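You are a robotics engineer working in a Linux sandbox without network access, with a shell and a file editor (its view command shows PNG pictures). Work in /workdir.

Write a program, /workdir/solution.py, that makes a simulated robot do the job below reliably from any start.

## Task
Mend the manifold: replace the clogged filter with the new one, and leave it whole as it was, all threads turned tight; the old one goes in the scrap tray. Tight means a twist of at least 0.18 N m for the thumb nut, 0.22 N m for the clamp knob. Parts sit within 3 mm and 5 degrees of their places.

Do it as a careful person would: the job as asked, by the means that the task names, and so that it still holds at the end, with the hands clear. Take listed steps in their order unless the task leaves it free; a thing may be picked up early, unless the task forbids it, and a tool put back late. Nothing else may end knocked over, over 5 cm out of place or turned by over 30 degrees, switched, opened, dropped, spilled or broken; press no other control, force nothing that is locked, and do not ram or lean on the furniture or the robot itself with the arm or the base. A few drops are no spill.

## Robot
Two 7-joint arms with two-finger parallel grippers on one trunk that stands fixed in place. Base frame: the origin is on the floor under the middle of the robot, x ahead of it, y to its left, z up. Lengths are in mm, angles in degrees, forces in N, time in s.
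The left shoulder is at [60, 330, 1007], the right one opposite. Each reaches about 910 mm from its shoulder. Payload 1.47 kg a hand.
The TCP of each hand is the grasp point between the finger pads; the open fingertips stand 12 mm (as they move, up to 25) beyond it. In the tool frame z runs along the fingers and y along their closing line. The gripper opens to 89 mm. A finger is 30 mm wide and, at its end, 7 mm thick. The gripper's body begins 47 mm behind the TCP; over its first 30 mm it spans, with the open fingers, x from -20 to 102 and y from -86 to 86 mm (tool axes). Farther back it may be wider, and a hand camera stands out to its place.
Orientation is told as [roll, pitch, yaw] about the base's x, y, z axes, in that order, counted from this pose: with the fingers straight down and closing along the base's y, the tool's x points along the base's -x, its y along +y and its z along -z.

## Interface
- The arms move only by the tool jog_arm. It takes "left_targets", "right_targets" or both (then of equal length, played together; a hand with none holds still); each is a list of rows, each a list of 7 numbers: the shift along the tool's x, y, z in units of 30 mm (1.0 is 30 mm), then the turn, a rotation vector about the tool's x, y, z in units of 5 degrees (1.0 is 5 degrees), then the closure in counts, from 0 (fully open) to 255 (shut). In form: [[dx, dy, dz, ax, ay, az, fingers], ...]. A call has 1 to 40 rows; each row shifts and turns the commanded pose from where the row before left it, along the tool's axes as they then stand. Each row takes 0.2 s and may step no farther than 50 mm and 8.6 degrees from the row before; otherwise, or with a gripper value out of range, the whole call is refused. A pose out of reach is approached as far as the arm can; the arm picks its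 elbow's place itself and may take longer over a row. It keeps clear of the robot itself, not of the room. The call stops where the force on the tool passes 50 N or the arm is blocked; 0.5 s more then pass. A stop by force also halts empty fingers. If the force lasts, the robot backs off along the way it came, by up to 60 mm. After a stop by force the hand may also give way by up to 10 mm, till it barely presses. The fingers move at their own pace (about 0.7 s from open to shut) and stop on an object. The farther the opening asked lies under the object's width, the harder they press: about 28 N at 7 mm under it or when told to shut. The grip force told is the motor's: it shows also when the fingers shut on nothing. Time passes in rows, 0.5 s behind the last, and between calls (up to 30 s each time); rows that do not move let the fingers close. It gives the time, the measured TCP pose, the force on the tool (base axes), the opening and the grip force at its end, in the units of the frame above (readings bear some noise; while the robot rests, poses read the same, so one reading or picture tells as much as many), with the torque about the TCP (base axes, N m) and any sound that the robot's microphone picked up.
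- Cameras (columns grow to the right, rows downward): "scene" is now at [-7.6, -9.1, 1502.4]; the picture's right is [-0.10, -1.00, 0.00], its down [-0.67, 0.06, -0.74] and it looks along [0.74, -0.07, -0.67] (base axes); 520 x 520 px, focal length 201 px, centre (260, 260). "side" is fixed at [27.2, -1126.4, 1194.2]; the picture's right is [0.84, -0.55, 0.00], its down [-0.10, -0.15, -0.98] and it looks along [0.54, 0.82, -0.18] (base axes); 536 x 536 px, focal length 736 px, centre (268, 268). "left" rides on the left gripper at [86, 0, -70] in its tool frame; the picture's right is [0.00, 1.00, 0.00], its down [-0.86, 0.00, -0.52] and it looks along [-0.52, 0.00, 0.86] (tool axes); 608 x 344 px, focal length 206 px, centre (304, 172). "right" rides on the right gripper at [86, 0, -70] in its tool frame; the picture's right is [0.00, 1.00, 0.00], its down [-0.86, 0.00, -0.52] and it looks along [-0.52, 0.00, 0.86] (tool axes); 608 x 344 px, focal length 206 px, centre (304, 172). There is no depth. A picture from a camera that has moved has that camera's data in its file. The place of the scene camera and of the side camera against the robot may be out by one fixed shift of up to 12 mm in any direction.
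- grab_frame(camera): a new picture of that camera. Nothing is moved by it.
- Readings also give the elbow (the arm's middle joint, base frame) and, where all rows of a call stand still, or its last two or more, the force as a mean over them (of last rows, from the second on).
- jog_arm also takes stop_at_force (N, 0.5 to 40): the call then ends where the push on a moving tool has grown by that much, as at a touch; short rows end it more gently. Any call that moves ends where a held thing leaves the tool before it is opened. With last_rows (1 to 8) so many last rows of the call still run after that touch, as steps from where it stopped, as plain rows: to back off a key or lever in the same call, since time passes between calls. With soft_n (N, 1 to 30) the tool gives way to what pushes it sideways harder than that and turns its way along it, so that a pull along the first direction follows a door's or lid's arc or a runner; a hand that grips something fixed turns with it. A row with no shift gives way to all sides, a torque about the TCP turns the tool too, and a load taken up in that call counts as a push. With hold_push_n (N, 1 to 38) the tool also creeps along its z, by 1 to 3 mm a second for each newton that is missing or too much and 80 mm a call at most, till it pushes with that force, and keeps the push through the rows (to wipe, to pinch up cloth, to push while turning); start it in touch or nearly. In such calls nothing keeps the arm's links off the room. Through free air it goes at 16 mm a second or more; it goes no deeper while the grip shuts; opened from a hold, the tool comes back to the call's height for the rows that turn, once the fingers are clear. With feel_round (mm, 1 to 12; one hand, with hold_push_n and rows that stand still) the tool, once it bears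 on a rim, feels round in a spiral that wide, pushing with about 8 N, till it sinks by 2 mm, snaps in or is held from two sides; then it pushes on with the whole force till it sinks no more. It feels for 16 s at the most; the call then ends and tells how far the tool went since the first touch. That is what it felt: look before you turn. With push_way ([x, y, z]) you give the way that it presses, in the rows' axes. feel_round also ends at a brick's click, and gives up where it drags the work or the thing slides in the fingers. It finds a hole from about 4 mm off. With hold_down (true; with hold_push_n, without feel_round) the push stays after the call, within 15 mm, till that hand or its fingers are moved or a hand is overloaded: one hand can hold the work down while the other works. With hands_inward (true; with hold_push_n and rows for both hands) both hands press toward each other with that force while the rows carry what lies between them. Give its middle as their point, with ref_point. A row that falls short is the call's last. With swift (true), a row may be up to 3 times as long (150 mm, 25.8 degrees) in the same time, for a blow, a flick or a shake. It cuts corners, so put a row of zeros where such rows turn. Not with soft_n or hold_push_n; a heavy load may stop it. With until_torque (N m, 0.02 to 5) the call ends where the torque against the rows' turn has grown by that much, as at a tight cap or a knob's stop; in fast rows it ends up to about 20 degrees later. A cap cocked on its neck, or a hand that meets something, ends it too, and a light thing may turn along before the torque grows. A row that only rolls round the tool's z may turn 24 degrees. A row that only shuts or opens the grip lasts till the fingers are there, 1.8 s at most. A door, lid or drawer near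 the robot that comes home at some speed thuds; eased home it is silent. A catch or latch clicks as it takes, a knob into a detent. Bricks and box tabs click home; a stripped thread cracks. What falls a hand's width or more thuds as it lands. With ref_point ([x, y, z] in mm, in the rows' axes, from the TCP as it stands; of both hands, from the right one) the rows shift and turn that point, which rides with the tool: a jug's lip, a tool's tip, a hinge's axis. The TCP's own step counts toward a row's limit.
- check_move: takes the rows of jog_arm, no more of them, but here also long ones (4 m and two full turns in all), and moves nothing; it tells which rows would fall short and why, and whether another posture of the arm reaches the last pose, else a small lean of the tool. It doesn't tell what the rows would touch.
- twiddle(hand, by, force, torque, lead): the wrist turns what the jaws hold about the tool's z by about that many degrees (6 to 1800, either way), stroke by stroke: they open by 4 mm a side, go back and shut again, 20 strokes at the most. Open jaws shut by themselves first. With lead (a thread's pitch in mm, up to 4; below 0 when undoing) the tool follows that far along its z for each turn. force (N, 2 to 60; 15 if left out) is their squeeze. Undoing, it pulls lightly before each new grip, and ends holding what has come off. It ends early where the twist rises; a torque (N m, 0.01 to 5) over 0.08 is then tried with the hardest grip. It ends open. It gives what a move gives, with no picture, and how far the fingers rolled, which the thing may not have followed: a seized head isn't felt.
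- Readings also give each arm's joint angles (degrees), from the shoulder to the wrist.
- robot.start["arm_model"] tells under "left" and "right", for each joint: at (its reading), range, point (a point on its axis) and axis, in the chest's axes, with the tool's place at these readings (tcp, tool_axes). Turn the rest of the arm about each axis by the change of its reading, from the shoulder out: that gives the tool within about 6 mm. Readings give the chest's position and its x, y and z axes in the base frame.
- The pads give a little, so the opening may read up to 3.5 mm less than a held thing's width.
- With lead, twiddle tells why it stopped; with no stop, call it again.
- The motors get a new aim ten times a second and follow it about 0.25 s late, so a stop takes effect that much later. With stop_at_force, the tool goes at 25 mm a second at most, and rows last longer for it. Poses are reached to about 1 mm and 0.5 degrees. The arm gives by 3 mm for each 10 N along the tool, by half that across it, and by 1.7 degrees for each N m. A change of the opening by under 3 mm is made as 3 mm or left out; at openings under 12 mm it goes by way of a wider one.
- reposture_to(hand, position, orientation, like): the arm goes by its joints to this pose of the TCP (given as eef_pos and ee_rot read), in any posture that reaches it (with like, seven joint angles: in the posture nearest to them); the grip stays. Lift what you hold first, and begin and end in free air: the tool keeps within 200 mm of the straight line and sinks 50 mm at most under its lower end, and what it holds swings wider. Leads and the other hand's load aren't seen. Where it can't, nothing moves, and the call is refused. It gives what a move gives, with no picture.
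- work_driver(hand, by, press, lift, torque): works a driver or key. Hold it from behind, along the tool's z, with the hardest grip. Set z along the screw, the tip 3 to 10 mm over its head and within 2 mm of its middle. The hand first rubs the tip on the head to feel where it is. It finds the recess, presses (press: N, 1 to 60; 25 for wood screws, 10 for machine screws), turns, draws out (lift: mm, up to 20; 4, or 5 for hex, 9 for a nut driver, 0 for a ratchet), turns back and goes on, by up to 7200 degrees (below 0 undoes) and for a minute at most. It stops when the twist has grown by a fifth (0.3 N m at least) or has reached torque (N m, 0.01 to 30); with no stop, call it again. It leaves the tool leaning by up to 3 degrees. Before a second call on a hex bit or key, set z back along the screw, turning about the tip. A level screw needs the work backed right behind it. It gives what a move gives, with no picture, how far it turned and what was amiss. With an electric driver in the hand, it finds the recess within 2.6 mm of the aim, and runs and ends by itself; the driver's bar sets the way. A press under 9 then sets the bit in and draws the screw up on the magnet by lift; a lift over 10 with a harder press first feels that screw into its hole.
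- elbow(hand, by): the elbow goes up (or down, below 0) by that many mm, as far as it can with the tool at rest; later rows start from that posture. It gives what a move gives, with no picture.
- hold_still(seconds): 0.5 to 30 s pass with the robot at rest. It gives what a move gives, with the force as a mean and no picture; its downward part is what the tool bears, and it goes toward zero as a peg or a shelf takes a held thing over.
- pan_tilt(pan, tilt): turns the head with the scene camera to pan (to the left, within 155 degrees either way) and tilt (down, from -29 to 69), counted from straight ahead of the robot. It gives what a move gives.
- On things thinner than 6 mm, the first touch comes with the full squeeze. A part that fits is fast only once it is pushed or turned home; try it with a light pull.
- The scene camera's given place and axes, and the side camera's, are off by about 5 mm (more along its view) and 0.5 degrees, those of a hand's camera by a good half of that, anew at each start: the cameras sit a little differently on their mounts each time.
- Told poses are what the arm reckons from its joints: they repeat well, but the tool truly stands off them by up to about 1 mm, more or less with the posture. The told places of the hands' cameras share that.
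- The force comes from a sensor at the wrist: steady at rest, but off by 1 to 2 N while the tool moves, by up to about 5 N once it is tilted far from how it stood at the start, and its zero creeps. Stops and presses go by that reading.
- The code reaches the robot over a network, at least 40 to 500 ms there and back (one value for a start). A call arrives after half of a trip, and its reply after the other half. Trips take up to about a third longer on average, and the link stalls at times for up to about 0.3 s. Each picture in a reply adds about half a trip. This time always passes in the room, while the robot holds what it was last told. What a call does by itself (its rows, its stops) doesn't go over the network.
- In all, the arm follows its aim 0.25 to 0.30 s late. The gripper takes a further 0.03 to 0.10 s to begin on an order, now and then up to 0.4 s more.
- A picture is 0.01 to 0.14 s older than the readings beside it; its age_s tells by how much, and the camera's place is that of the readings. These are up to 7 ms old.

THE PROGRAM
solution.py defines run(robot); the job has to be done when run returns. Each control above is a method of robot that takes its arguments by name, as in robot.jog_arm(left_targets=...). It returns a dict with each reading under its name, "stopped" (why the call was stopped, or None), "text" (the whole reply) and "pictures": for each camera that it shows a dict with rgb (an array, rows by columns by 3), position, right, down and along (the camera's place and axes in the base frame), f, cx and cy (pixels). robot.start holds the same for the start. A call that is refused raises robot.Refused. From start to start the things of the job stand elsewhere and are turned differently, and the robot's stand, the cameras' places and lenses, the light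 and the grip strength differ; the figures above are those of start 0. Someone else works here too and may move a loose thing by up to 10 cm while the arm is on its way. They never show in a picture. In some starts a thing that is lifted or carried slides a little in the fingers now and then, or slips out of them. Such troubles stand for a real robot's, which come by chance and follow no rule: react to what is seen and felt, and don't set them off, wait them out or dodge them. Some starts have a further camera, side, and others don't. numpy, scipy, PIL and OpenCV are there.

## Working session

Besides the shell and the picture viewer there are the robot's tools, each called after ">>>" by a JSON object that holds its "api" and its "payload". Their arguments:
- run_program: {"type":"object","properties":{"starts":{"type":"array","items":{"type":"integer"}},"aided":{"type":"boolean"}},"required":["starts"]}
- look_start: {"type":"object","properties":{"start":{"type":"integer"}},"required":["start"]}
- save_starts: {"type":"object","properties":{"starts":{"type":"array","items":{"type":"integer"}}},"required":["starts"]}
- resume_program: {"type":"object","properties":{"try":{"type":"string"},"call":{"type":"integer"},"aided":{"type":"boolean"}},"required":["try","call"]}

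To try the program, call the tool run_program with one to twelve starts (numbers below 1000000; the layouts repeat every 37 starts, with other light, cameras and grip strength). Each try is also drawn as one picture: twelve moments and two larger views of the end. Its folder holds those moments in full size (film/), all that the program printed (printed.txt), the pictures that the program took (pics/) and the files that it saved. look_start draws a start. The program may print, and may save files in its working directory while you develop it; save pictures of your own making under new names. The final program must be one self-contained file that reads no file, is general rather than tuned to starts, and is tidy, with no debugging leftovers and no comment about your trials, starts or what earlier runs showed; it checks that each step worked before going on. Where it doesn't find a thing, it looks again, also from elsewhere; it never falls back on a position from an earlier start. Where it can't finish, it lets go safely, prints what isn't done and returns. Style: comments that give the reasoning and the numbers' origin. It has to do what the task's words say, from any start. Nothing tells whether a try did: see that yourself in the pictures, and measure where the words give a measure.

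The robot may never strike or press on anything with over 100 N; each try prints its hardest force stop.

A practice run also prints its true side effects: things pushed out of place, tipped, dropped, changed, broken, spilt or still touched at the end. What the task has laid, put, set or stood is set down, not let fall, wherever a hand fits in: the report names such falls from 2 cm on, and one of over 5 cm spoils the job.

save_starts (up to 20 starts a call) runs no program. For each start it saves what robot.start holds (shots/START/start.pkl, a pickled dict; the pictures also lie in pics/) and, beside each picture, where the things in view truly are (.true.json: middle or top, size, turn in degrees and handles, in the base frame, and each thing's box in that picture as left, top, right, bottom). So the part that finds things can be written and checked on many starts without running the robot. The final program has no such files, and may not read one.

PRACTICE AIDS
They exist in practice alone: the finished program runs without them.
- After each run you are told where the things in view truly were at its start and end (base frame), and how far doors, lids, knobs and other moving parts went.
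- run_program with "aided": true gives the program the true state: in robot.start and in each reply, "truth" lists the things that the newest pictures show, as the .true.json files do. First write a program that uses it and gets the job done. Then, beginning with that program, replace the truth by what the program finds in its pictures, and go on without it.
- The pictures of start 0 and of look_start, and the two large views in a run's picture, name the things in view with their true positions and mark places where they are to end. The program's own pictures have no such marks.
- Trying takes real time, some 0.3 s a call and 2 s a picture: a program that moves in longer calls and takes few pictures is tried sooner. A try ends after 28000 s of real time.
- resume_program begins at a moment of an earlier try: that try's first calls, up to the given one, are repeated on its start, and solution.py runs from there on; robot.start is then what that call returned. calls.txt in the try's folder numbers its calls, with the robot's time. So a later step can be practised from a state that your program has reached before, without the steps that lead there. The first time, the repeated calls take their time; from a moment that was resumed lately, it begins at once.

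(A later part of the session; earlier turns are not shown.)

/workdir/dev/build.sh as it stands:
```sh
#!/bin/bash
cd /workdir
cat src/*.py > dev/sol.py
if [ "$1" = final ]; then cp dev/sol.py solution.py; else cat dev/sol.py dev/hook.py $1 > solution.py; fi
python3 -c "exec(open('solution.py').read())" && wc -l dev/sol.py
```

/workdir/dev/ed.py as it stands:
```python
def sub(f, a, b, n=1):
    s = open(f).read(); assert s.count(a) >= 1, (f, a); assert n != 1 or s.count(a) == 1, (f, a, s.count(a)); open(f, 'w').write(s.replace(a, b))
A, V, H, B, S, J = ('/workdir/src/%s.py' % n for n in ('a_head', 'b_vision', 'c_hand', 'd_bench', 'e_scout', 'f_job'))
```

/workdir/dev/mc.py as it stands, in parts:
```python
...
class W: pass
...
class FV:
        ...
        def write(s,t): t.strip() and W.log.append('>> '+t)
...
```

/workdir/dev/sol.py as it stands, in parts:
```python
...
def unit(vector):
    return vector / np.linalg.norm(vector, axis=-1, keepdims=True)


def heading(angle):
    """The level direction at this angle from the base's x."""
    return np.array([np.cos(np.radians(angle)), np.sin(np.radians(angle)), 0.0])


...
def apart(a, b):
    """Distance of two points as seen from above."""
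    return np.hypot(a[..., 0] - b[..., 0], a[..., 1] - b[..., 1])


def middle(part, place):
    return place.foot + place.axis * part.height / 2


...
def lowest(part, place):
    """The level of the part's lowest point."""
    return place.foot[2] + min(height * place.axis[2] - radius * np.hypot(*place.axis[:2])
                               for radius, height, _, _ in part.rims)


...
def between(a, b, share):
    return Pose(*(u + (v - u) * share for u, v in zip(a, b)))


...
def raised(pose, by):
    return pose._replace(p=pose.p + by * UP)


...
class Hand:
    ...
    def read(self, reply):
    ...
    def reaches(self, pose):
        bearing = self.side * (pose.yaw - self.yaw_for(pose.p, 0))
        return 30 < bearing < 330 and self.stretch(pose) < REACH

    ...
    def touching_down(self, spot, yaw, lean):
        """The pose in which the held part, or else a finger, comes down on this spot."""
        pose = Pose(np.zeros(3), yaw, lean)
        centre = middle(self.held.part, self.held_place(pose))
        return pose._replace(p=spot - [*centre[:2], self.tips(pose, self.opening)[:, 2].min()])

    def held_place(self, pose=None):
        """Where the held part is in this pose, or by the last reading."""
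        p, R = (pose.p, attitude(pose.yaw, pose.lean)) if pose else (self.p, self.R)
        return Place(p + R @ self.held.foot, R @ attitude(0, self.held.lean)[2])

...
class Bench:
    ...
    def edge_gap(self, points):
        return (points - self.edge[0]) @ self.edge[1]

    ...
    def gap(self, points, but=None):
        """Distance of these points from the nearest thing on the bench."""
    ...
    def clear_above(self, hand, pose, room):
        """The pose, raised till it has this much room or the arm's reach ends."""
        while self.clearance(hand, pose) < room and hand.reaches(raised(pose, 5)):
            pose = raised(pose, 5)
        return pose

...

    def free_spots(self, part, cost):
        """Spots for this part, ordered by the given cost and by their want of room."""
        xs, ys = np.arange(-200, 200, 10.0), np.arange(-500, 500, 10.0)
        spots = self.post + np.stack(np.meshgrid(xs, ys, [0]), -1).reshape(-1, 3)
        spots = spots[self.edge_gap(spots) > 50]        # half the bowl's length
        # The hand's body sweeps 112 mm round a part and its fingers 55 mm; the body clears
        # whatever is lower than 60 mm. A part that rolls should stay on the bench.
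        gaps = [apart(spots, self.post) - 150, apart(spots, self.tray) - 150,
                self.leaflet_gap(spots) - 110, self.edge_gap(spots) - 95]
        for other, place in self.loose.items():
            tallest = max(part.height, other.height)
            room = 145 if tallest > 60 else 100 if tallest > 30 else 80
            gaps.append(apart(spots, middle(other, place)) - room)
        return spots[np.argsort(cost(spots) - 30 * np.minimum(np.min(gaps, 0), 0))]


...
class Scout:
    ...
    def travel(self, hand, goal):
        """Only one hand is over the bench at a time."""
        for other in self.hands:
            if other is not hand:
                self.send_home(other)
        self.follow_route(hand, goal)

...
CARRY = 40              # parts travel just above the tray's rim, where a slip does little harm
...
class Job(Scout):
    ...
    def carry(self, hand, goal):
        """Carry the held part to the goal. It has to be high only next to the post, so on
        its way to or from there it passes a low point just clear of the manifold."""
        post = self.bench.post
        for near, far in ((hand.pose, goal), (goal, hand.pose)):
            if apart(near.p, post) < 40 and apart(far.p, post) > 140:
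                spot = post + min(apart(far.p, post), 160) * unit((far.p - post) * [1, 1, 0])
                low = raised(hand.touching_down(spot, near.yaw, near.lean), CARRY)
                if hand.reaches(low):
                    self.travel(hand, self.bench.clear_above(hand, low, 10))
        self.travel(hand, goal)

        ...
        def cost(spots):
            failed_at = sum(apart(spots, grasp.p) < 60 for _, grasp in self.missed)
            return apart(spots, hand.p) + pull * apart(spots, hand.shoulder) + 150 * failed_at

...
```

View /workdir/runs/089_start1090/film.png

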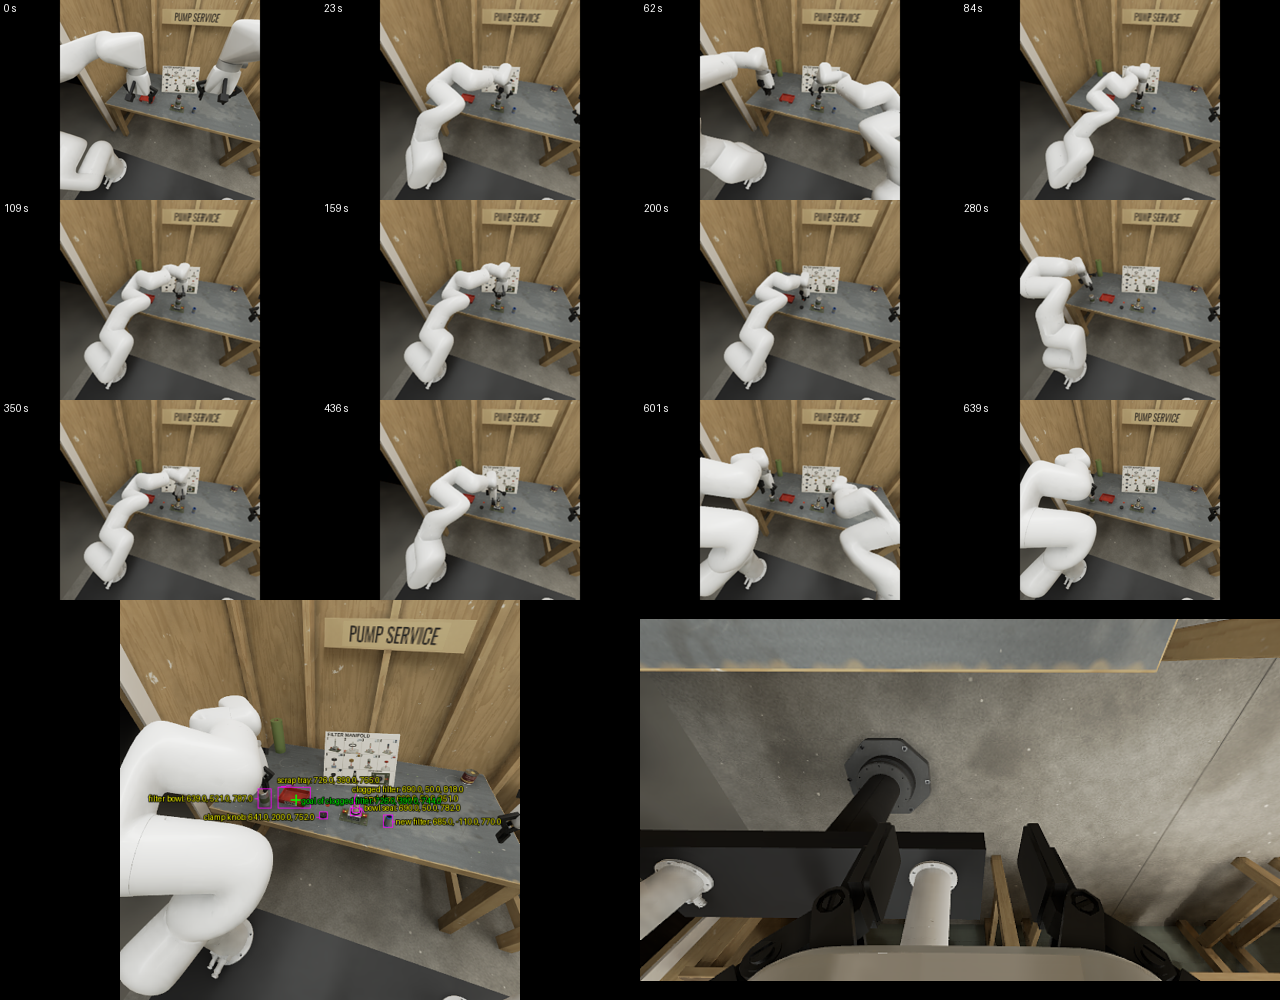

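```bash
cd /workdir; cat > dev/slips.py <<'E'
import re,glob,sys
import numpy as np
runs=sys.argv[1:] or ('065','077','078','082','083','087','088','089')
num=r'-?\d+\.?\d*'
for f in sorted(g for n in runs for g in glob.glob(f'/workdir/runs/{n}_start*/trace.txt')):
    L=open(f).read().split('\n')
    sv=[l for l in L if '< survey' in l]
    if not sv: continue
    post=np.array([float(x) for x in re.findall(num,sv[0].split('post')[1])[:3]])
    for i,l in enumerate(L):
        m=re.search(r'! (go|roll)\(\w+,\(\[(\S+) (\S+) (\S+)\].*Dropped the ([a-z ]+) slipped',l)
        if not m: continue
        to=np.array([float(m[k]) for k in (2,3,4)])
        j=max(k for k in range(i) if re.search(r' go\(\w+,\(\[',L[k]) and '!' not in L[k][:22])
        fr=np.array([float(x) for x in re.search(r'go\(\w+,\(\[(\S+) (\S+) (\S+)\]',L[j]).groups()])
        ctx='/'.join(re.search(r'! (\w+)',x)[1] for x in L[i+1:i+4] if re.search(r'! (\w+)',x))
        loc=next((x for x in L[i:] if '< locate' in x or '! locate' in x),'')
        mm=re.search(r'(stack|loose) middle \[(\S+) (\S+) (\S+)\] axis \[(\S+) (\S+) (\S+)\]',loc)
        res=''
        if mm:
            p=np.array([float(mm[k]) for k in (2,3,4)])
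            d=to[:2]-fr[:2]; s=np.clip((p[:2]-fr[:2])@d/max(d@d,1e-6),0,1)
            res=f"{mm[1]} r {np.hypot(*(p-post)[:2]):4.0f} off {np.hypot(*(p[:2]-fr[:2]-s*d)):4.0f} share {s:.2f} z {p[2]-post[2]:3.0f} az {mm[7]}"
        print(f.split('/')[3][:3],f.split('/')[3][-4:],f"{m[5][:12]:12s} r {np.hypot(*(fr-post)[:2]):3.0f}>{np.hypot(*(to-post)[:2]):3.0f} z {fr[2]-post[2]:3.0f}>{to[2]-post[2]:3.0f}",f"{ctx[:22]:22s}",res)
E
python3 dev/slips.py
```

```text
065 1001 thumb nut    r 148>148 z  27> 67 lift/pick              loose r  149 off    2 share 0.00 z   6 az 1.00
065 1003 clogged filt r 156>156 z 231>101 carry/put_in_tray      loose r  159 off    6 share 0.00 z  30 az 1.00
077 1014 fiber washer r 152>  0 z 182>197 carry/put_on_post      loose r  180 off   29 share 0.00 z   2 az 1.00
077 1017 new filter   r 392>160 z 105>105 carry/put_on_post      loose r  328 off    1 share 0.28 z  30 az 1.00
077 1023 thumb nut    r 228>228 z  27> 67 lift/pick              loose r  229 off    1 share 0.00 z   6 az 1.00
078 1030 filter bowl  r 158>158 z  84>125 lift/pick              loose r  158 off    0 share 0.00 z  47 az 1.00
078 1031 thumb nut    r 151>151 z  27> 67 lift/pick              loose r  149 off    2 share 0.00 z   6 az 1.00
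078 1033 filter bowl  r   0>  0 z 128>251 lift/take_off          stack r    0 off    0 share 0.00 z  91 az 1.00
078 1033 filter bowl  r 152>152 z 255>125 carry/park             loose r  162 off   13 share 0.00 z  47 az 1.00
082 1040 end disc     r 160>395 z  75> 75 carry/park             loose r  340 off    0 share 0.77 z   3 az 1.00
082 1040 filter bowl  r 294>160 z 124>125 carry/put_on_post      loose r  184 off    6 share 0.82 z  26 az 0.00
082 1044 end disc     r 160>160 z 200> 65 carry/park             loose r  212 off   57 share 0.00 z   3 az 1.00
082 1046 filter bowl  r   1>158 z 254>254 carry/park             loose r  244 off   86 share 1.00 z  26 az 0.00
083 1046 filter bowl  r   1>  1 z 128>251 lift/take_off          loose r    6 off    6 share 0.00 z 107 az -0.97
083 1046 filter bowl  r   9>157 z 250>248 carry/park             loose r  279 off  206 share 1.00 z  26 az 0.00
083 1048 end disc     r 444>444 z  25> 65 lift/pick              loose r  445 off    2 share 0.00 z   3 az 1.00
083 1048 filter bowl  r 296>161 z 124>124 carry/put_on_post      loose r  208 off    2 share 0.65 z  47 az 1.00
083 1053 thumb nut    r   0>  0 z 153>194 lift/take_off          stack r    0 off    0 share 0.00 z 126 az 1.00
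083 1053 fiber washer r 151>151 z  66>196 carry/put_on_post      loose r  226 off  136 share 0.00 z   2 az 1.00
083 1055 thumb nut    r   0>  0 z 153>195 lift/take_off          stack r    0 off    0 share 0.00 z 126 az 1.00
083 1055 filter bowl  r 297>160 z 124>125 carry/put_on_post      loose r  242 off    2 share 0.40 z  47 az 1.00
083 1055 filter bowl  r 241>241 z  84>124 lift/pick              loose r  228 off   13 share 0.00 z  47 az 1.00
083 1056 filter bowl  r   0>  0 z 128>252 lift/take_off          loose r    1 off    1 share 0.00 z  89 az -1.00
087 1059 thumb nut    r 160>160 z  66>191 carry/put_on_post      loose r  157 off   20 share 0.00 z   6 az 1.00
087 1059 fiber washer r 160>160 z  65>195 carry/put_on_post      loose r  176 off   32 share 0.00 z  11 az -0.00
087 1067 end disc     r 149>146 z 172>196 carry/put_on_post      loose r  148 off    2 share 1.00 z   3 az 1.00
087 1069 fiber washer r   0>  0 z 163>193 lift/take_off          stack r    0 off    0 share 0.00 z 140 az 1.00
088 1048 thumb nut    r 160>230 z  68> 68 carry/park             loose r  227 off    1 share 0.96 z   6 az 1.00
088 1048 thumb nut    r 367>367 z  27> 67 lift/pick              loose r  367 off    0 share 0.00 z   6 az 1.00
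088 1074 thumb nut    r 236>160 z  76> 76 carry/put_on_post      loose r  169 off   35 share 0.93 z   6 az 1.00
088 1075 fiber washer r   0>147 z 196>196 carry/park             loose r   97 off    1 share 0.66 z   2 az 1.00
088 1076 end disc     r 160>160 z  65>200 carry/put_on_post      loose r  209 off   60 share 0.00 z   3 az 1.00
089 1081 thumb nut    r   0>  0 z 153>193 lift/take_off          stack r    0 off    0 share 0.00 z 126 az 1.00
089 1084 thumb nut    r 463>160 z 112>112 carry/put_on_post      loose r  403 off    1 share 0.20 z   6 az 1.00
089 1090 filter bowl  r   1>  1 z 128>251 lift/take_off          stack r    0 off    1 share 0.00 z  97 az 1.00
089 1090 thumb nut    r   0>160 z 195>193 carry/park             loose r  792 off  653 share 1.00 z  13 az 0.27
```

```bash
cd /workdir; cp -r src src_v5; cat dev/mc.py; grep -h "< survey" runs/089_*/trace.txt | cut -c1-220 | head -4
```

```text
"""Planning-only Monte Carlo: the real Job logic over an abstract world. mc.py first count [slip] [move] [-v]"""
import os; os.environ['OMP_NUM_THREADS']=os.environ['OPENBLAS_NUM_THREADS']='1'
import pickle,sys,time,io,contextlib
exec(open(os.environ.get('SOL','/workdir/dev/sol.py')).read())
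START=pickle.load(open('/workdir/shots/0/start.pkl','rb')); LAY=pickle.load(open('/workdir/dev/layouts.pkl','rb'))
V='-v' in sys.argv; args=[a for a in sys.argv[1:] if a!='-v']
PS,PM=(float(args[2]) if len(args)>2 else .12),(float(args[3]) if len(args)>3 else .15)
class R_:
    class Refused(Exception): pass
    start=START
class W: pass
def log(*a):
    W.log.append(' '.join(str(np.round(x,1).tolist()) if isinstance(x,np.ndarray) else str(x) for x in a))
def tb():
    b=Bench(W.b.post,W.tray,W.b.leaflet,W.b.edge); b.stack={p:p.seat for p in W.stack}; b.loose=dict(W.loose); return b
def true_place(p): return W.b.on_post(p.seat) if p in W.stack else W.loose.get(p)
def free(p,pl,room):
    b=tb(); pts=np.array([pl.foot+s*p.height*pl.axis for s in (0,.5,1)]); pts[:,2]=b.level
    return b.gap(pts,but=p)>p.radius+room and b.edge_gap(pts).min()>p.radius+5 and abs(pts[:,1]).max()<640
def settle(p,c,tilt,toward):
    ax=UP if tilt==0 else -UP if tilt==180 else leaning(tilt,toward)
    floor=W.tray[2] if apart(c,W.tray)<50 else W.b.level
    return laid_on(floor,p,centred(p,c,ax))
def fall(p,pl):
    h=max(lowest(p,pl)-W.b.level,0); c=middle(p,pl); r=W.rng
    for k in range(999):
        flat=p.height<p.radius
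        tilt=0 if r.random()<(0.7 if h<60 else 0.25) else r.choice([t for t in p.rests if not(flat and t==90 and r.random()<.8)])
        q=settle(p,c+np.append(r.normal(0,(5 if tilt==0 else 15)+.25*h+k*.3,2),0),tilt,r.uniform(0,360))
        if free(p,q,1): W.loose[p]=q; log('FELL',p.name,middle(p,q),q.axis); return
def move_something():
    r=W.rng; ps=[p for p,q in W.loose.items() if apart(q.foot,W.tray)>60]
    if not ps: return
    p=ps[r.integers(len(ps))] if r.random()<.5 or W.part not in ps else W.part
    for k in range(50):
        q=Place(W.loose[p].foot+r.uniform(30,100)*heading(r.uniform(0,360)),W.loose[p].axis)
        if free(p,q,15): W.loose[p]=q; log('MOVED',p.name,q.foot); return
def h_play(s,steps,**o): s.p,s.R=s.aim_p,s.aim_R; return True
def h_go(s,pose,pace=35,touch=None,bound=False):
    a=s.pose; W.moves+=1
    if s.stretch(pose)>REACH+6 and not bound: s.take_stock(); s.cramped=True; raise Mishap('fell short')
    stop=False
    if touch and s.held and pose.p[2]<a.p[2]:
        pl=s.held_place(pose); c=middle(s.held.part,pl)
        floor=W.b.level+landing(s.held.part) if apart(c,W.b.post)<12 else W.tray[2] if apart(c,W.tray)<55 else W.b.level
        low=min(lowest(s.held.part,pl),s.tips(pose,s.opening)[:,2].min())
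        if low<floor: pose=raised(pose,floor-low); stop=True
    s.pose=pose; s.aim_p=s.p=pose.p; s.aim_R=s.R=attitude(pose.yaw,pose.lean)
    if s.held and not touch and W.rng.random()<W.slip*np.linalg.norm(pose.p-a.p)/400:
        u=W.rng.random(); pl=s.held_place(between(a,pose,u)); part=s.held.part
        if apart(middle(part,pl),W.b.post)>20:
            pose=between(a,pose,min(1,u+40/np.linalg.norm(pose.p-a.p))); s.pose=pose; s.aim_p=s.p=pose.p; s.aim_R=s.R=attitude(pose.yaw,pose.lean)
            d=Dropped(s,part,s.held_place()); s.held=None; W.inhand=None; fall(part,pl); raise d
    return not stop
def h_open(s,o):
    if W.inhand and W.inhand[0] is s:
        p=s.held.part; pl=s.held_place(); c=middle(p,pl); W.inhand=None
        if apart(c,W.b.post)<12: W.stack.append(p)
        else:
            t=np.degrees(np.arccos(np.clip(pl.axis[2],-1,1))); tilt=min(p.rests,key=lambda x:abs(x-t)+(20 if x==90 and p.height<p.radius else 0))
            W.loose[p]=q=settle(p,c+np.append(W.rng.normal(0,1.5,2),0),tilt,np.degrees(np.arctan2(pl.axis[1],pl.axis[0])))
            if not (apart(c,W.tray)<50 or free(p,q,0)): log('CLASH',p.name,c); W.clash+=1
        log('put',s.name,p.name,c,'lean',round(s.pose.lean))
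    s.held=None; s.opening=o
def h_grip(s,p,place):
    t=true_place(p); s.opening=2*p.radius
    if t is None or np.linalg.norm(middle(p,t)-middle(p,place))>10: log('missed',p.name); return False
    s.hold(p,place); W.inhand=(s,p); W.stack.remove(p) if p in W.stack else W.loose.pop(p)
    log('took',s.name,p.name,middle(p,place),'lean',round(s.pose.lean),'upright at',s.held.lean); return True
class FV:
    def __init__(s,h): s.hand=h; s.eye=h.p+h.R@h.camera_at; s.ax=h.R@h.camera_axes
    def sees(s,c):
        d=(c-s.eye)@s.ax; return d[2]>0 and abs(d[0]/d[2])<1.35 and abs(d[1]/d[2])<.75 and np.linalg.norm(d)<520
Hand.play,Hand.go,Hand.open_to,Hand.grip=h_play,h_go,h_open,h_grip
Hand.look=lambda s:FV(s); Hand.take_posture=lambda s:(setattr(s,'cramped',False),s.go(Pose(s.shoulder+[440,-50*s.side,95],s.side*90.,0.)))
def match(view,p,place,span,directions=LEVEL):
    t=true_place(p)
    if t is None or not view.sees(middle(p,t)): return 0.,place
    if is_ring(p) and t.axis[2]<-.99: t=turned_over(p,t)
    d=t.foot-place.foot; along=d@directions.T
    return (.85,Place(t.foot.copy(),UP)) if stands(t) and np.abs(along).max()<span and np.linalg.norm(d-along@directions)<4.5 else (0.,place)
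def fit(views,p,c,span,level):
    t=true_place(p)
    if t is not None and p not in W.stack and all(v.sees(middle(p,t)) for v in views) and apart(middle(p,t),c)<span+5:
        return .85,(turned_over(p,t) if is_ring(p) and t.axis[2]<-.99 else t)
    return 0.,centred(p,c,leaning(90,0))
def spots_of(view,p,xs,ys,z,allowed=lambda s:True):
    t=true_place(p)
    if t is None: return []
    c=middle(p,t); s=np.append(c[:2],z)
    return [s] if view.sees(c) and xs[0]<c[0]<xs[-1] and ys[0]<c[1]<ys[-1] and allowed(s) else []
def find_tray(*a): return W.tray.copy()
Job.seen_in_hand=lambda s,v:0.
Job.unscrew=lambda s,h,p:h.grip(p,s.bench.on_post(p.seat))
Job.screw_tight=lambda s,h,p:True
_tr=Scout.travel
def travel(s,h,g):
    if not h.held and W.rng.random()<W.move/8: move_something()
    return _tr(s,h,g)
Scout.travel=travel
_br=Job.bring
def bring(s,p,su,put): W.part=p; log('BRING',p.name); return _br(s,p,su,put)
_fs=Job.free_spot
def free_spot(s,h,su):
    t=time.process_time(); r=_fs(s,h,su); W.slow=max(W.slow,time.process_time()-t); W.room=min(W.room,s.bench.working_room(h,r[1],h.opening+20,None)); return r
Job.free_spot=free_spot
Job.bring=bring
_ex=Scout.examine
def examine(s,p,c):
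    r=_ex(s,p,c); log("examine",c,r[0]); return r
Scout.examine=examine
_vo=Scout.view_of
def view_of(s,hands,point,*a,**k):
    r=_vo(s,hands,point,*a,**k)
    if r is None: log("no view of",point,a[:1],k.get("aside"))
    return r
Scout.view_of=view_of
def survey(s):
    s.bench=W.b; s.main=s.nearest(W.b.post)[0]
    for h in s.hands: h.opening=60; h.go(h.home)
Job.survey=survey
def trial(seed):
    r=W.rng=np.random.default_rng(seed); sv,nf=LAY[seed%37]; a=np.array(sv); lvl=a[2]
    W.b=Bench(a[:3],a[3:6].copy(),(a[6:9],unit(a[9:12])),(a[12:15],a[15:18])); W.tray=a[3:6].copy()
    W.stack=[OLD_FILTER,*COVERS[::-1]]; W.loose={NEW_FILTER:Place(np.array([*nf[:2],lvl]),UP)}; W.b.note(NEW_FILTER,W.loose[NEW_FILTER])
    W.inhand=None; W.log=[]; W.slow=0; W.room=99; W.slip,W.move,W.moves,W.clash=PS,PM,0,0
    class O:
        def write(s,t): t.strip() and W.log.append('>> '+t)
        def flush(s): pass
    t=time.time()
    with contextlib.redirect_stdout(O()): run(R_())
    ok=W.stack==[NEW_FILTER,*COVERS[::-1]] and apart(W.loose[OLD_FILTER].foot,W.tray)<55
    n=lambda w:sum(w in l for l in W.log)
    print(seed,'ok' if ok else 'FAIL',f"fell {n('FELL')} moved {n('MOVED')} took {n('took')} missed {n('missed')} clash {W.clash} mishap {n('Note')-n('slipped')} {time.time()-t:.0f}s slow {W.slow:.1f} room {W.room:.0f}",'' if ok else [l for l in W.log if 'Stopped' in l],flush=True)
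    if V: print('\n'.join(W.log))
for seed in range(int(args[0]),int(args[0])+int(args[1])): trial(seed)
   64.3 #42  < survey = None post [639.94 -50.05 740.31] tray [711.50 157.00 744.31] leaflet ([904.52 28.00 0.00],[1.00 0.10 0.00]) edge ([485.21 220.00 0.00],[1.00 -0.00 0.00])
   71.3 #42  < survey = None post [689.82 -99.53 740.63] tray [741.50 125.50 744.63] leaflet ([962.84 -170.00 0.00],[0.97 0.22 0.00]) edge ([529.17 67.00 0.00],[1.00 -0.01 0.00])
   83.9 #46  < survey = None post [640.19 -151.01 739.41] tray [629.00 184.00 743.41] leaflet ([856.17 -179.00 0.00],[0.98 0.19 0.00]) edge ([480.37 154.00 0.00],[1.00 -0.00 0.00])
   64.0 #42  < survey = None post [639.74 48.00 743.42] tray [577.54 343.69 747.42] leaflet ([929.53 94.00 0.00],[1.00 0.04 0.00]) edge ([484.63 -167.00 0.00],[1.00 -0.00 0.00])
```

```bash
cd /workdir; cp dev/sol.py /tmp/sol_old.py; python3 - <<'E'
exec(open('/workdir/dev/ed.py').read())
sub(B,'''    def free_spots(self, part, cost):
''','''    def spots_beside(self, point):
        """Spots just clear of the manifold on the side of this point. The first are those on
        the way to it, and those from which a falling part cannot glance off anything: with
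        55 mm of bare bench round them, and 135 mm toward its edge."""
        angle = np.degrees(np.arctan2(*(point - self.post)[1::-1]))
        spots = [self.post + min(apart(point, self.post), 160) * heading(angle + turn)
                 for turn in range(-60, 61, 10)]
        return sorted(spots, key=lambda spot: apart(spot, point) + 4 * max(55 - self.gap(spot[None]), 0)
                      + 2 * max(135 - self.edge_gap(spot), 0))

    def free_spots(self, part, cost):
''')
sub(B,'''        return spots[np.argsort(cost(spots) - 30 * np.minimum(np.min(gaps, 0), 0))]
''','''        # Where there is the choice, the spots beside the manifold are left bare as well.
        crowding = np.maximum(225 - apart(spots, self.post), 0)
        return spots[np.argsort(cost(spots) + 3 * crowding - 30 * np.minimum(np.min(gaps, 0), 0))]
''')
sub(J,'''                spot = post + min(apart(far.p, post), 160) * unit((far.p - post) * [1, 1, 0])
                low = raised(hand.touching_down(spot, near.yaw, near.lean), CARRY)
                if hand.reaches(low):
                    self.travel(hand, self.bench.clear_above(hand, low, 10))
''','''                lows = (raised(hand.touching_down(spot, near.yaw, near.lean), CARRY)
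                        for spot in self.bench.spots_beside(far.p))
                if low := next(filter(hand.reaches, lows), None):
                    self.travel(hand, self.bench.clear_above(hand, low, 10))
''')
# measure in the Monte Carlo what lies under high moves
s=open('dev/mc.py').read()
if 'W.high' not in s:
    s=s.replace("    stop=False\n","""    stop=False
    if s.held and not touch:
        for u in np.linspace(0,1,int(np.linalg.norm(pose.p-a.p)/10)+1):
            pl=s.held_place(between(a,pose,u)); c=middle(s.held.part,pl); h=lowest(s.held.part,pl)-W.b.level
            if h>90 and apart(c,W.b.post)>20:
                g=min([apart(c,middle(p,q))-p.radius for p,q in W.loose.items()]+[apart(c,W.tray)-75])-s.held.part.radius
                W.high.append((g,W.b.edge_gap(c),apart(c,W.b.post),h))
""",1).replace("W.inhand=None; W.log=[];","W.inhand=None; W.log=[]; W.high=W.__dict__.get('high',[]);")
    s+="""H=np.array(W.high); print('high cm per trial',len(H)/int(args[1]),'over a thing',(H[:,0]<10).sum()/int(args[1]),'near edge',(H[:,1]<100).sum()/int(args[1]),'over manifold',(H[:,2]<95).sum()/int(args[1]))\n"""
    open('dev/mc.py','w').write(s)
E
dev/build.sh; (SOL=/tmp/sol_old.py python3 dev/mc.py 0 37 0 0 > /tmp/old.txt &  python3 dev/mc.py 0 37 0 0 > /tmp/new.txt; wait); for f in old new; do grep -c " ok" /tmp/$f.txt; grep -v " ok" /tmp/$f.txt; awk '/ ok/{t+=$8; if($NF<12)r++; if($(NF-2)>3)s++} END{print "took",t,"tight",r,"slow",s}' /tmp/$f.txt; done
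```

```text
1676 dev/sol.py
37
high cm per trial 281.2432432432432 over a thing 58.972972972972975 near edge 23.56756756756757 over manifold 94.78378378378379
took 456 tight  slow 
37
high cm per trial 275.7837837837838 over a thing 5.756756756756757 near edge 7.648648648648648 over manifold 93.94594594594595
took 456 tight  slow 
```

```bash
cd /workdir; (python3 dev/mc.py 100 60 > /tmp/a.txt &  python3 dev/mc.py 200 60 > /tmp/b.txt; wait); cat /tmp/a.txt /tmp/b.txt | grep -c " ok"; cat /tmp/a.txt /tmp/b.txt | grep -v " ok"; cat /tmp/a.txt /tmp/b.txt | awk '/ ok/{if($12>0||$14>0||$NF<8)print}' | head; awk 'length>112' dev/sol.py
```

```text
120
high cm per trial 280.3 over a thing 5.366666666666666 near edge 7.4 over manifold 94.98333333333333
high cm per trial 282.81666666666666 over a thing 4.316666666666666 near edge 8.666666666666666 over manifold 96.38333333333334
116 ok fell 2 moved 2 took 17 missed 0 clash 0 mishap 1 28s slow 0.0 room 18 
142 ok fell 3 moved 0 took 17 missed 0 clash 1 mishap 0 10s slow 0.7 room 15 
144 ok fell 1 moved 0 took 20 missed 0 clash 0 mishap 6 40s slow 0.0 room 19 
```

>>> {"api": "run_program", "payload": {"starts": [1090,1092,1093,1094,1095,1096,1097,1098,1099,1100,1101,1102]}}

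```text
start 1090: the program ran to its end; ended at 954 s after 539 calls; force stops 0; side effects: none; picture: runs/090_start1090/film.png
truly, at the start (base frame, mm): bowl seal middle [690.0, 50.0, 782.0], turned -90.0 degrees; new filter middle [685.0, -110.0, 770.0], turned 48.0 degrees; filter bowl middle [690.0, 50.0, 831.0], turned -90.0 degrees; fiber washer middle [690.0, 50.0, 880.0], turned -90.0 degrees; clamp knob middle [690.0, 50.0, 894.0], turned -90.0 degrees; scrap top [726.0, 390.0, 744.0], turned -89.0 degrees
truly, at the end (base frame, mm): bowl seal middle [690.0, 50.0, 782.0], turned -90.0 degrees; new filter middle [691.0, 49.0, 818.0], turned 59.0 degrees; filter bowl middle [689.0, 50.0, 831.0], turned -132.0 degrees; fiber washer middle [690.0, 50.0, 880.0], turned -91.0 degrees; clamp knob middle [690.0, 50.0, 894.0], turned -103.0 degrees; clogged filter middle [726.0, 388.0, 774.0], turned -91.0 degrees; scrap top [726.0, 390.0, 744.0], turned -89.0 degrees; scrap tray middle [726.0, 390.0, 755.0], turned -89.0 degrees
t 953.5 calls 539 views 77 cpu 23

start 1092: the program ran to its end; ended at 1056 s after 556 calls; force stops 0; side effects: none; picture: runs/090_start1092/film.png
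truly, at the start (base frame, mm): bowl seal middle [690.0, -150.0, 782.0], turned -90.0 degrees; new filter middle [873.0, -347.0, 770.0], turned -64.0 degrees; filter bowl middle [690.0, -150.0, 831.0], turned -90.0 degrees; fiber washer middle [690.0, -150.0, 880.0], turned -90.0 degrees; clamp knob middle [690.0, -150.0, 894.0], turned -90.0 degrees; scrap top [639.0, 157.0, 744.0], turned -106.0 degrees
truly, at the end (base frame, mm): bowl seal middle [690.0, -150.0, 782.0], turned -90.0 degrees; new filter middle [691.0, -149.0, 818.0], turned -76.0 degrees; end disc middle [690.0, -150.0, 851.0], turned -135.0 degrees; filter bowl middle [690.0, -150.0, 831.0], turned -60.0 degrees; fiber washer middle [690.0, -150.0, 880.0], turned -75.0 degrees; clamp knob middle [690.0, -150.0, 894.0], turned -71.0 degrees; clogged filter middle [639.0, 160.0, 774.0], turned -96.0 degrees; scrap top [639.0, 157.0, 744.0], turned -106.0 degrees; scrap tray middle [639.0, 157.0, 755.0], turned -106.0 degrees
t 1055.6 calls 556 views 78 cpu 22

start 1093: the program ran to its end; ended at 1013 s after 533 calls; force stops 0; side effects: none; picture: runs/090_start1093/film.png
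truly, at the start (base frame, mm): bowl seal middle [640.0, -150.0, 782.0], turned -90.0 degrees; new filter middle [714.0, -28.0, 770.0], turned -7.0 degrees; filter bowl middle [640.0, -150.0, 831.0], turned -90.0 degrees; fiber washer middle [640.0, -150.0, 880.0], turned -90.0 degrees; clamp knob middle [640.0, -150.0, 894.0], turned -90.0 degrees; scrap top [617.0, 214.0, 744.0], turned -67.0 degrees; scrap tray middle [617.0, 214.0, 755.0], turned -67.0 degrees
truly, at the end (base frame, mm): bowl seal middle [640.0, -150.0, 782.0], turned -90.0 degrees; new filter middle [639.0, -150.0, 818.0], turned -21.0 degrees; filter bowl middle [640.0, -150.0, 831.0], turned -105.0 degrees; fiber washer middle [640.0, -150.0, 880.0], turned -60.0 degrees; clamp knob middle [640.0, -150.0, 894.0], turned -70.0 degrees; clogged filter middle [616.0, 215.0, 774.0], turned -91.0 degrees; scrap top [617.0, 214.0, 744.0], turned -67.0 degrees; scrap tray middle [617.0, 214.0, 755.0], turned -67.0 degrees
t 1012.8 calls 533 views 77 cpu 22

start 1094: the program ran to its end; ended at 1153 s after 558 calls; force stops 0; side effects: none; picture: runs/090_start1094/film.png
truly, at the start (base frame, mm): bowl seal middle [640.0, -150.0, 782.0], turned -90.0 degrees; new filter middle [649.0, -503.0, 770.0], turned -178.0 degrees; filter bowl middle [640.0, -150.0, 831.0], turned -90.0 degrees; fiber washer middle [640.0, -150.0, 880.0], turned -90.0 degrees; clamp knob middle [640.0, -150.0, 894.0], turned -90.0 degrees; scrap top [637.0, 176.0, 744.0], turned -74.0 degrees
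truly, at the end (base frame, mm): bowl seal middle [640.0, -150.0, 782.0], turned -90.0 degrees; new filter middle [641.0, -150.0, 818.0], turned -145.0 degrees; filter bowl middle [640.0, -150.0, 831.0], turned -105.0 degrees; fiber washer middle [640.0, -150.0, 880.0], turned -76.0 degrees; clamp knob middle [640.0, -150.0, 894.0], turned -79.0 degrees; clogged filter middle [637.0, 176.0, 774.0], turned -96.0 degrees; scrap top [637.0, 176.0, 744.0], turned -74.0 degrees; scrap tray middle [637.0, 176.0, 755.0], turned -74.0 degrees
t 1152.5 calls 558 views 77 cpu 23

start 1095: the program ran to its end; ended at 1076 s after 586 calls; force stops 0; side effects: none; picture: runs/090_start1095/film.png
truly, at the start (base frame, mm): bowl seal middle [640.0, -150.0, 782.0], turned -90.0 degrees; new filter middle [628.0, -438.0, 770.0], turned -77.0 degrees; filter bowl middle [640.0, -150.0, 831.0], turned -90.0 degrees; fiber washer middle [640.0, -150.0, 880.0], turned -90.0 degrees; clamp knob middle [640.0, -150.0, 894.0], turned -90.0 degrees; scrap top [649.0, 105.0, 744.0], turned -55.0 degrees
truly, at the end (base frame, mm): bowl seal middle [640.0, -150.0, 782.0], turned -90.0 degrees; new filter middle [640.0, -150.0, 818.0], turned -49.0 degrees; filter bowl middle [640.0, -150.0, 831.0], turned -38.0 degrees; fiber washer middle [640.0, -150.0, 880.0], turned -76.0 degrees; clamp knob middle [640.0, -150.0, 894.0], turned -68.0 degrees; clogged filter middle [650.0, 105.0, 774.0], turned -85.0 degrees; scrap top [649.0, 105.0, 744.0], turned -55.0 degrees
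Note: the filter bowl slipped from the fingers.
t 1076.1 calls 586 views 84 cpu 31

start 1096: the program ran to its end; ended at 1165 s after 613 calls; force stops 0; side effects: none; picture: runs/090_start1096/film.png
truly, at the start (base frame, mm): bowl seal middle [640.0, -50.0, 782.0], turned -90.0 degrees; new filter middle [629.0, -226.0, 770.0], turned 176.0 degrees; filter bowl middle [640.0, -50.0, 831.0], turned -90.0 degrees; fiber washer middle [640.0, -50.0, 880.0], turned -90.0 degrees; clamp knob middle [640.0, -50.0, 894.0], turned -90.0 degrees; scrap top [688.0, 294.0, 744.0], turned -53.0 degrees
truly, at the end (base frame, mm): bowl seal middle [640.0, -50.0, 782.0], turned -90.0 degrees; new filter middle [641.0, -50.0, 818.0], turned -169.0 degrees; filter bowl middle [640.0, -50.0, 831.0], turned -105.0 degrees; fiber washer middle [640.0, -50.0, 880.0], turned -60.0 degrees; clamp knob middle [640.0, -50.0, 894.0], turned -76.0 degrees; clogged filter middle [692.0, 298.0, 774.0], turned -102.0 degrees; scrap top [688.0, 294.0, 744.0], turned -53.0 degrees; scrap tray middle [688.0, 294.0, 755.0], turned -53.0 degrees
t 1164.9 calls 613 views 84 cpu 27

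start 1097: the program ran to its end; ended at 1041 s after 582 calls; force stops 0; side effects: none; picture: runs/090_start1097/film.png
truly, at the start (base frame, mm): bowl seal middle [640.0, -50.0, 782.0], turned -90.0 degrees; new filter middle [602.0, -429.0, 770.0], turned -5.0 degrees; filter bowl middle [640.0, -50.0, 831.0], turned -90.0 degrees; clamp knob middle [640.0, -50.0, 894.0], turned -90.0 degrees; scrap top [749.0, 289.0, 744.0], turned -121.0 degrees
truly, at the end (base frame, mm): bowl seal middle [640.0, -50.0, 782.0], turned -90.0 degrees; new filter middle [641.0, -50.0, 818.0], turned 31.0 degrees; end disc middle [640.0, -50.0, 851.0], turned -60.0 degrees; filter bowl middle [640.0, -49.0, 831.0], turned -108.0 degrees; clamp knob middle [640.0, -50.0, 894.0], turned -83.0 degrees; clogged filter middle [749.0, 294.0, 774.0], turned -81.0 degrees; scrap top [749.0, 289.0, 744.0], turned -121.0 degrees; scrap tray middle [749.0, 289.0, 755.0], turned -121.0 degrees
t 1040.5 calls 582 views 87 cpu 28

start 1098: the program ran to its end; ended at 1154 s after 713 calls; force stops 0; side effects: none; picture: runs/090_start1098/film.png
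truly, at the start (base frame, mm): bowl seal middle [640.0, -100.0, 782.0], turned -90.0 degrees; new filter middle [646.0, -279.0, 770.0], turned 49.0 degrees; filter bowl middle [640.0, -100.0, 831.0], turned -90.0 degrees; fiber washer middle [640.0, -100.0, 880.0], turned -90.0 degrees; clamp knob middle [640.0, -100.0, 894.0], turned -90.0 degrees; scrap top [611.0, 103.0, 744.0], turned -125.0 degrees; scrap tray middle [611.0, 103.0, 755.0], turned -125.0 degrees
truly, at the end (base frame, mm): bowl seal middle [641.0, -100.0, 782.0], turned -90.0 degrees; new filter middle [640.0, -100.0, 818.0], turned 41.0 degrees; filter bowl middle [640.0, -100.0, 831.0], turned -60.0 degrees; fiber washer middle [640.0, -100.0, 880.0], turned -75.0 degrees; clamp knob middle [640.0, -100.0, 894.0], turned -73.0 degrees; clogged filter middle [614.0, 101.0, 774.0], turned -88.0 degrees; scrap top [611.0, 103.0, 744.0], turned -125.0 degrees
t 1154.0 calls 713 views 77 cpu 24

start 1099: the program ran to its end; ended at 1104 s after 588 calls; force stops 0; side effects: none; picture: runs/090_start1099/film.png
truly, at the start (base frame, mm): bowl seal middle [640.0, -50.0, 782.0], turned -90.0 degrees; new filter middle [725.0, -222.0, 770.0], turned -161.0 degrees; filter bowl middle [640.0, -50.0, 831.0], turned -90.0 degrees; fiber washer middle [640.0, -50.0, 880.0], turned -90.0 degrees; clamp knob middle [640.0, -50.0, 894.0], turned -90.0 degrees; scrap top [660.0, 283.0, 744.0], turned -67.0 degrees
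truly, at the end (base frame, mm): bowl seal middle [640.0, -50.0, 782.0], turned -90.0 degrees; new filter middle [640.0, -49.0, 818.0], turned 170.0 degrees; filter bowl middle [640.0, -50.0, 831.0], turned -111.0 degrees; fiber washer middle [640.0, -50.0, 880.0], turned -60.0 degrees; clamp knob middle [640.0, -50.0, 894.0], turned -76.0 degrees; clogged filter middle [662.0, 285.0, 774.0], turned -84.0 degrees; scrap top [660.0, 283.0, 744.0], turned -67.0 degrees; scrap tray middle [660.0, 283.0, 755.0], turned -67.0 degrees
Note: the filter bowl slipped from the fingers.
t 1104.2 calls 588 views 81 cpu 31

start 1100: the program ran to its end; ended at 1230 s after 704 calls; force stops 0; side effects: none; picture: runs/090_start1100/film.png
truly, at the start (base frame, mm): bowl seal middle [640.0, 0.0, 782.0], turned -90.0 degrees; new filter middle [674.0, -288.0, 770.0], turned 47.0 degrees; filter bowl middle [640.0, 0.0, 831.0], turned -90.0 degrees; fiber washer middle [640.0, 0.0, 880.0], turned -90.0 degrees; clamp knob middle [640.0, 0.0, 894.0], turned -90.0 degrees; scrap top [781.0, 327.0, 744.0], turned -52.0 degrees
truly, at the end (base frame, mm): bowl seal middle [640.0, 0.0, 782.0], turned -90.0 degrees; new filter middle [640.0, -1.0, 818.0], turned -167.0 degrees; filter bowl middle [641.0, 0.0, 831.0], turned -117.0 degrees; fiber washer middle [640.0, 0.0, 880.0], turned -124.0 degrees; clamp knob middle [640.0, 0.0, 894.0], turned -87.0 degrees; clogged filter middle [785.0, 329.0, 774.0], turned 91.0 degrees; scrap top [781.0, 327.0, 744.0], turned -52.0 degrees
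Note: the clogged filter slipped from the fingers.
Note: the new filter slipped from the fingers.
t 1230.3 calls 704 views 120 cpu 65

start 1101: the program ran to its end; ended at 1147 s after 591 calls; force stops 0; side effects: none; picture: runs/090_start1101/film.png
truly, at the start (base frame, mm): bowl seal middle [640.0, 0.0, 782.0], turned -90.0 degrees; new filter middle [668.0, -221.0, 770.0], turned 114.0 degrees; filter bowl middle [640.0, 0.0, 831.0], turned -90.0 degrees; fiber washer middle [640.0, 0.0, 880.0], turned -90.0 degrees; clamp knob middle [640.0, 0.0, 894.0], turned -90.0 degrees; scrap top [696.0, 282.0, 744.0], turned -101.0 degrees
truly, at the end (base frame, mm): bowl seal middle [640.0, 0.0, 782.0], turned -90.0 degrees; new filter middle [641.0, -1.0, 818.0], turned 127.0 degrees; filter bowl middle [640.0, 1.0, 831.0], turned -114.0 degrees; fiber washer middle [640.0, 0.0, 880.0], turned -120.0 degrees; clamp knob middle [640.0, 0.0, 894.0], turned -100.0 degrees; clogged filter middle [693.0, 283.0, 774.0], turned -102.0 degrees; scrap top [696.0, 282.0, 744.0], turned -101.0 degrees; scrap tray middle [696.0, 282.0, 755.0], turned -101.0 degrees
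Note: the filter bowl slipped from the fingers.
t 1146.7 calls 591 views 86 cpu 38

start 1102: the program ran to its end; ended at 1183 s after 586 calls; force stops 0; side effects: none; picture: runs/090_start1102/film.png
truly, at the start (base frame, mm): bowl seal middle [690.0, -100.0, 782.0], turned -90.0 degrees; new filter middle [603.0, -185.0, 770.0], turned -63.0 degrees; filter bowl middle [690.0, -100.0, 831.0], turned -90.0 degrees; fiber washer middle [690.0, -100.0, 880.0], turned -90.0 degrees; clamp knob middle [690.0, -100.0, 894.0], turned -90.0 degrees; scrap top [707.0, 246.0, 744.0], turned -81.0 degrees
truly, at the end (base frame, mm): bowl seal middle [690.0, -100.0, 782.0], turned -90.0 degrees; new filter middle [691.0, -100.0, 818.0], turned -43.0 degrees; filter bowl middle [690.0, -100.0, 831.0], turned -104.0 degrees; fiber washer middle [690.0, -100.0, 880.0], turned -59.0 degrees; clamp knob middle [690.0, -100.0, 894.0], turned -72.0 degrees; clogged filter middle [705.0, 248.0, 774.0], turned -90.0 degrees; scrap top [707.0, 246.0, 744.0], turned -81.0 degrees; scrap tray middle [707.0, 246.0, 755.0], turned -81.0 degrees
t 1182.4 calls 586 views 84 cpu 25
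```

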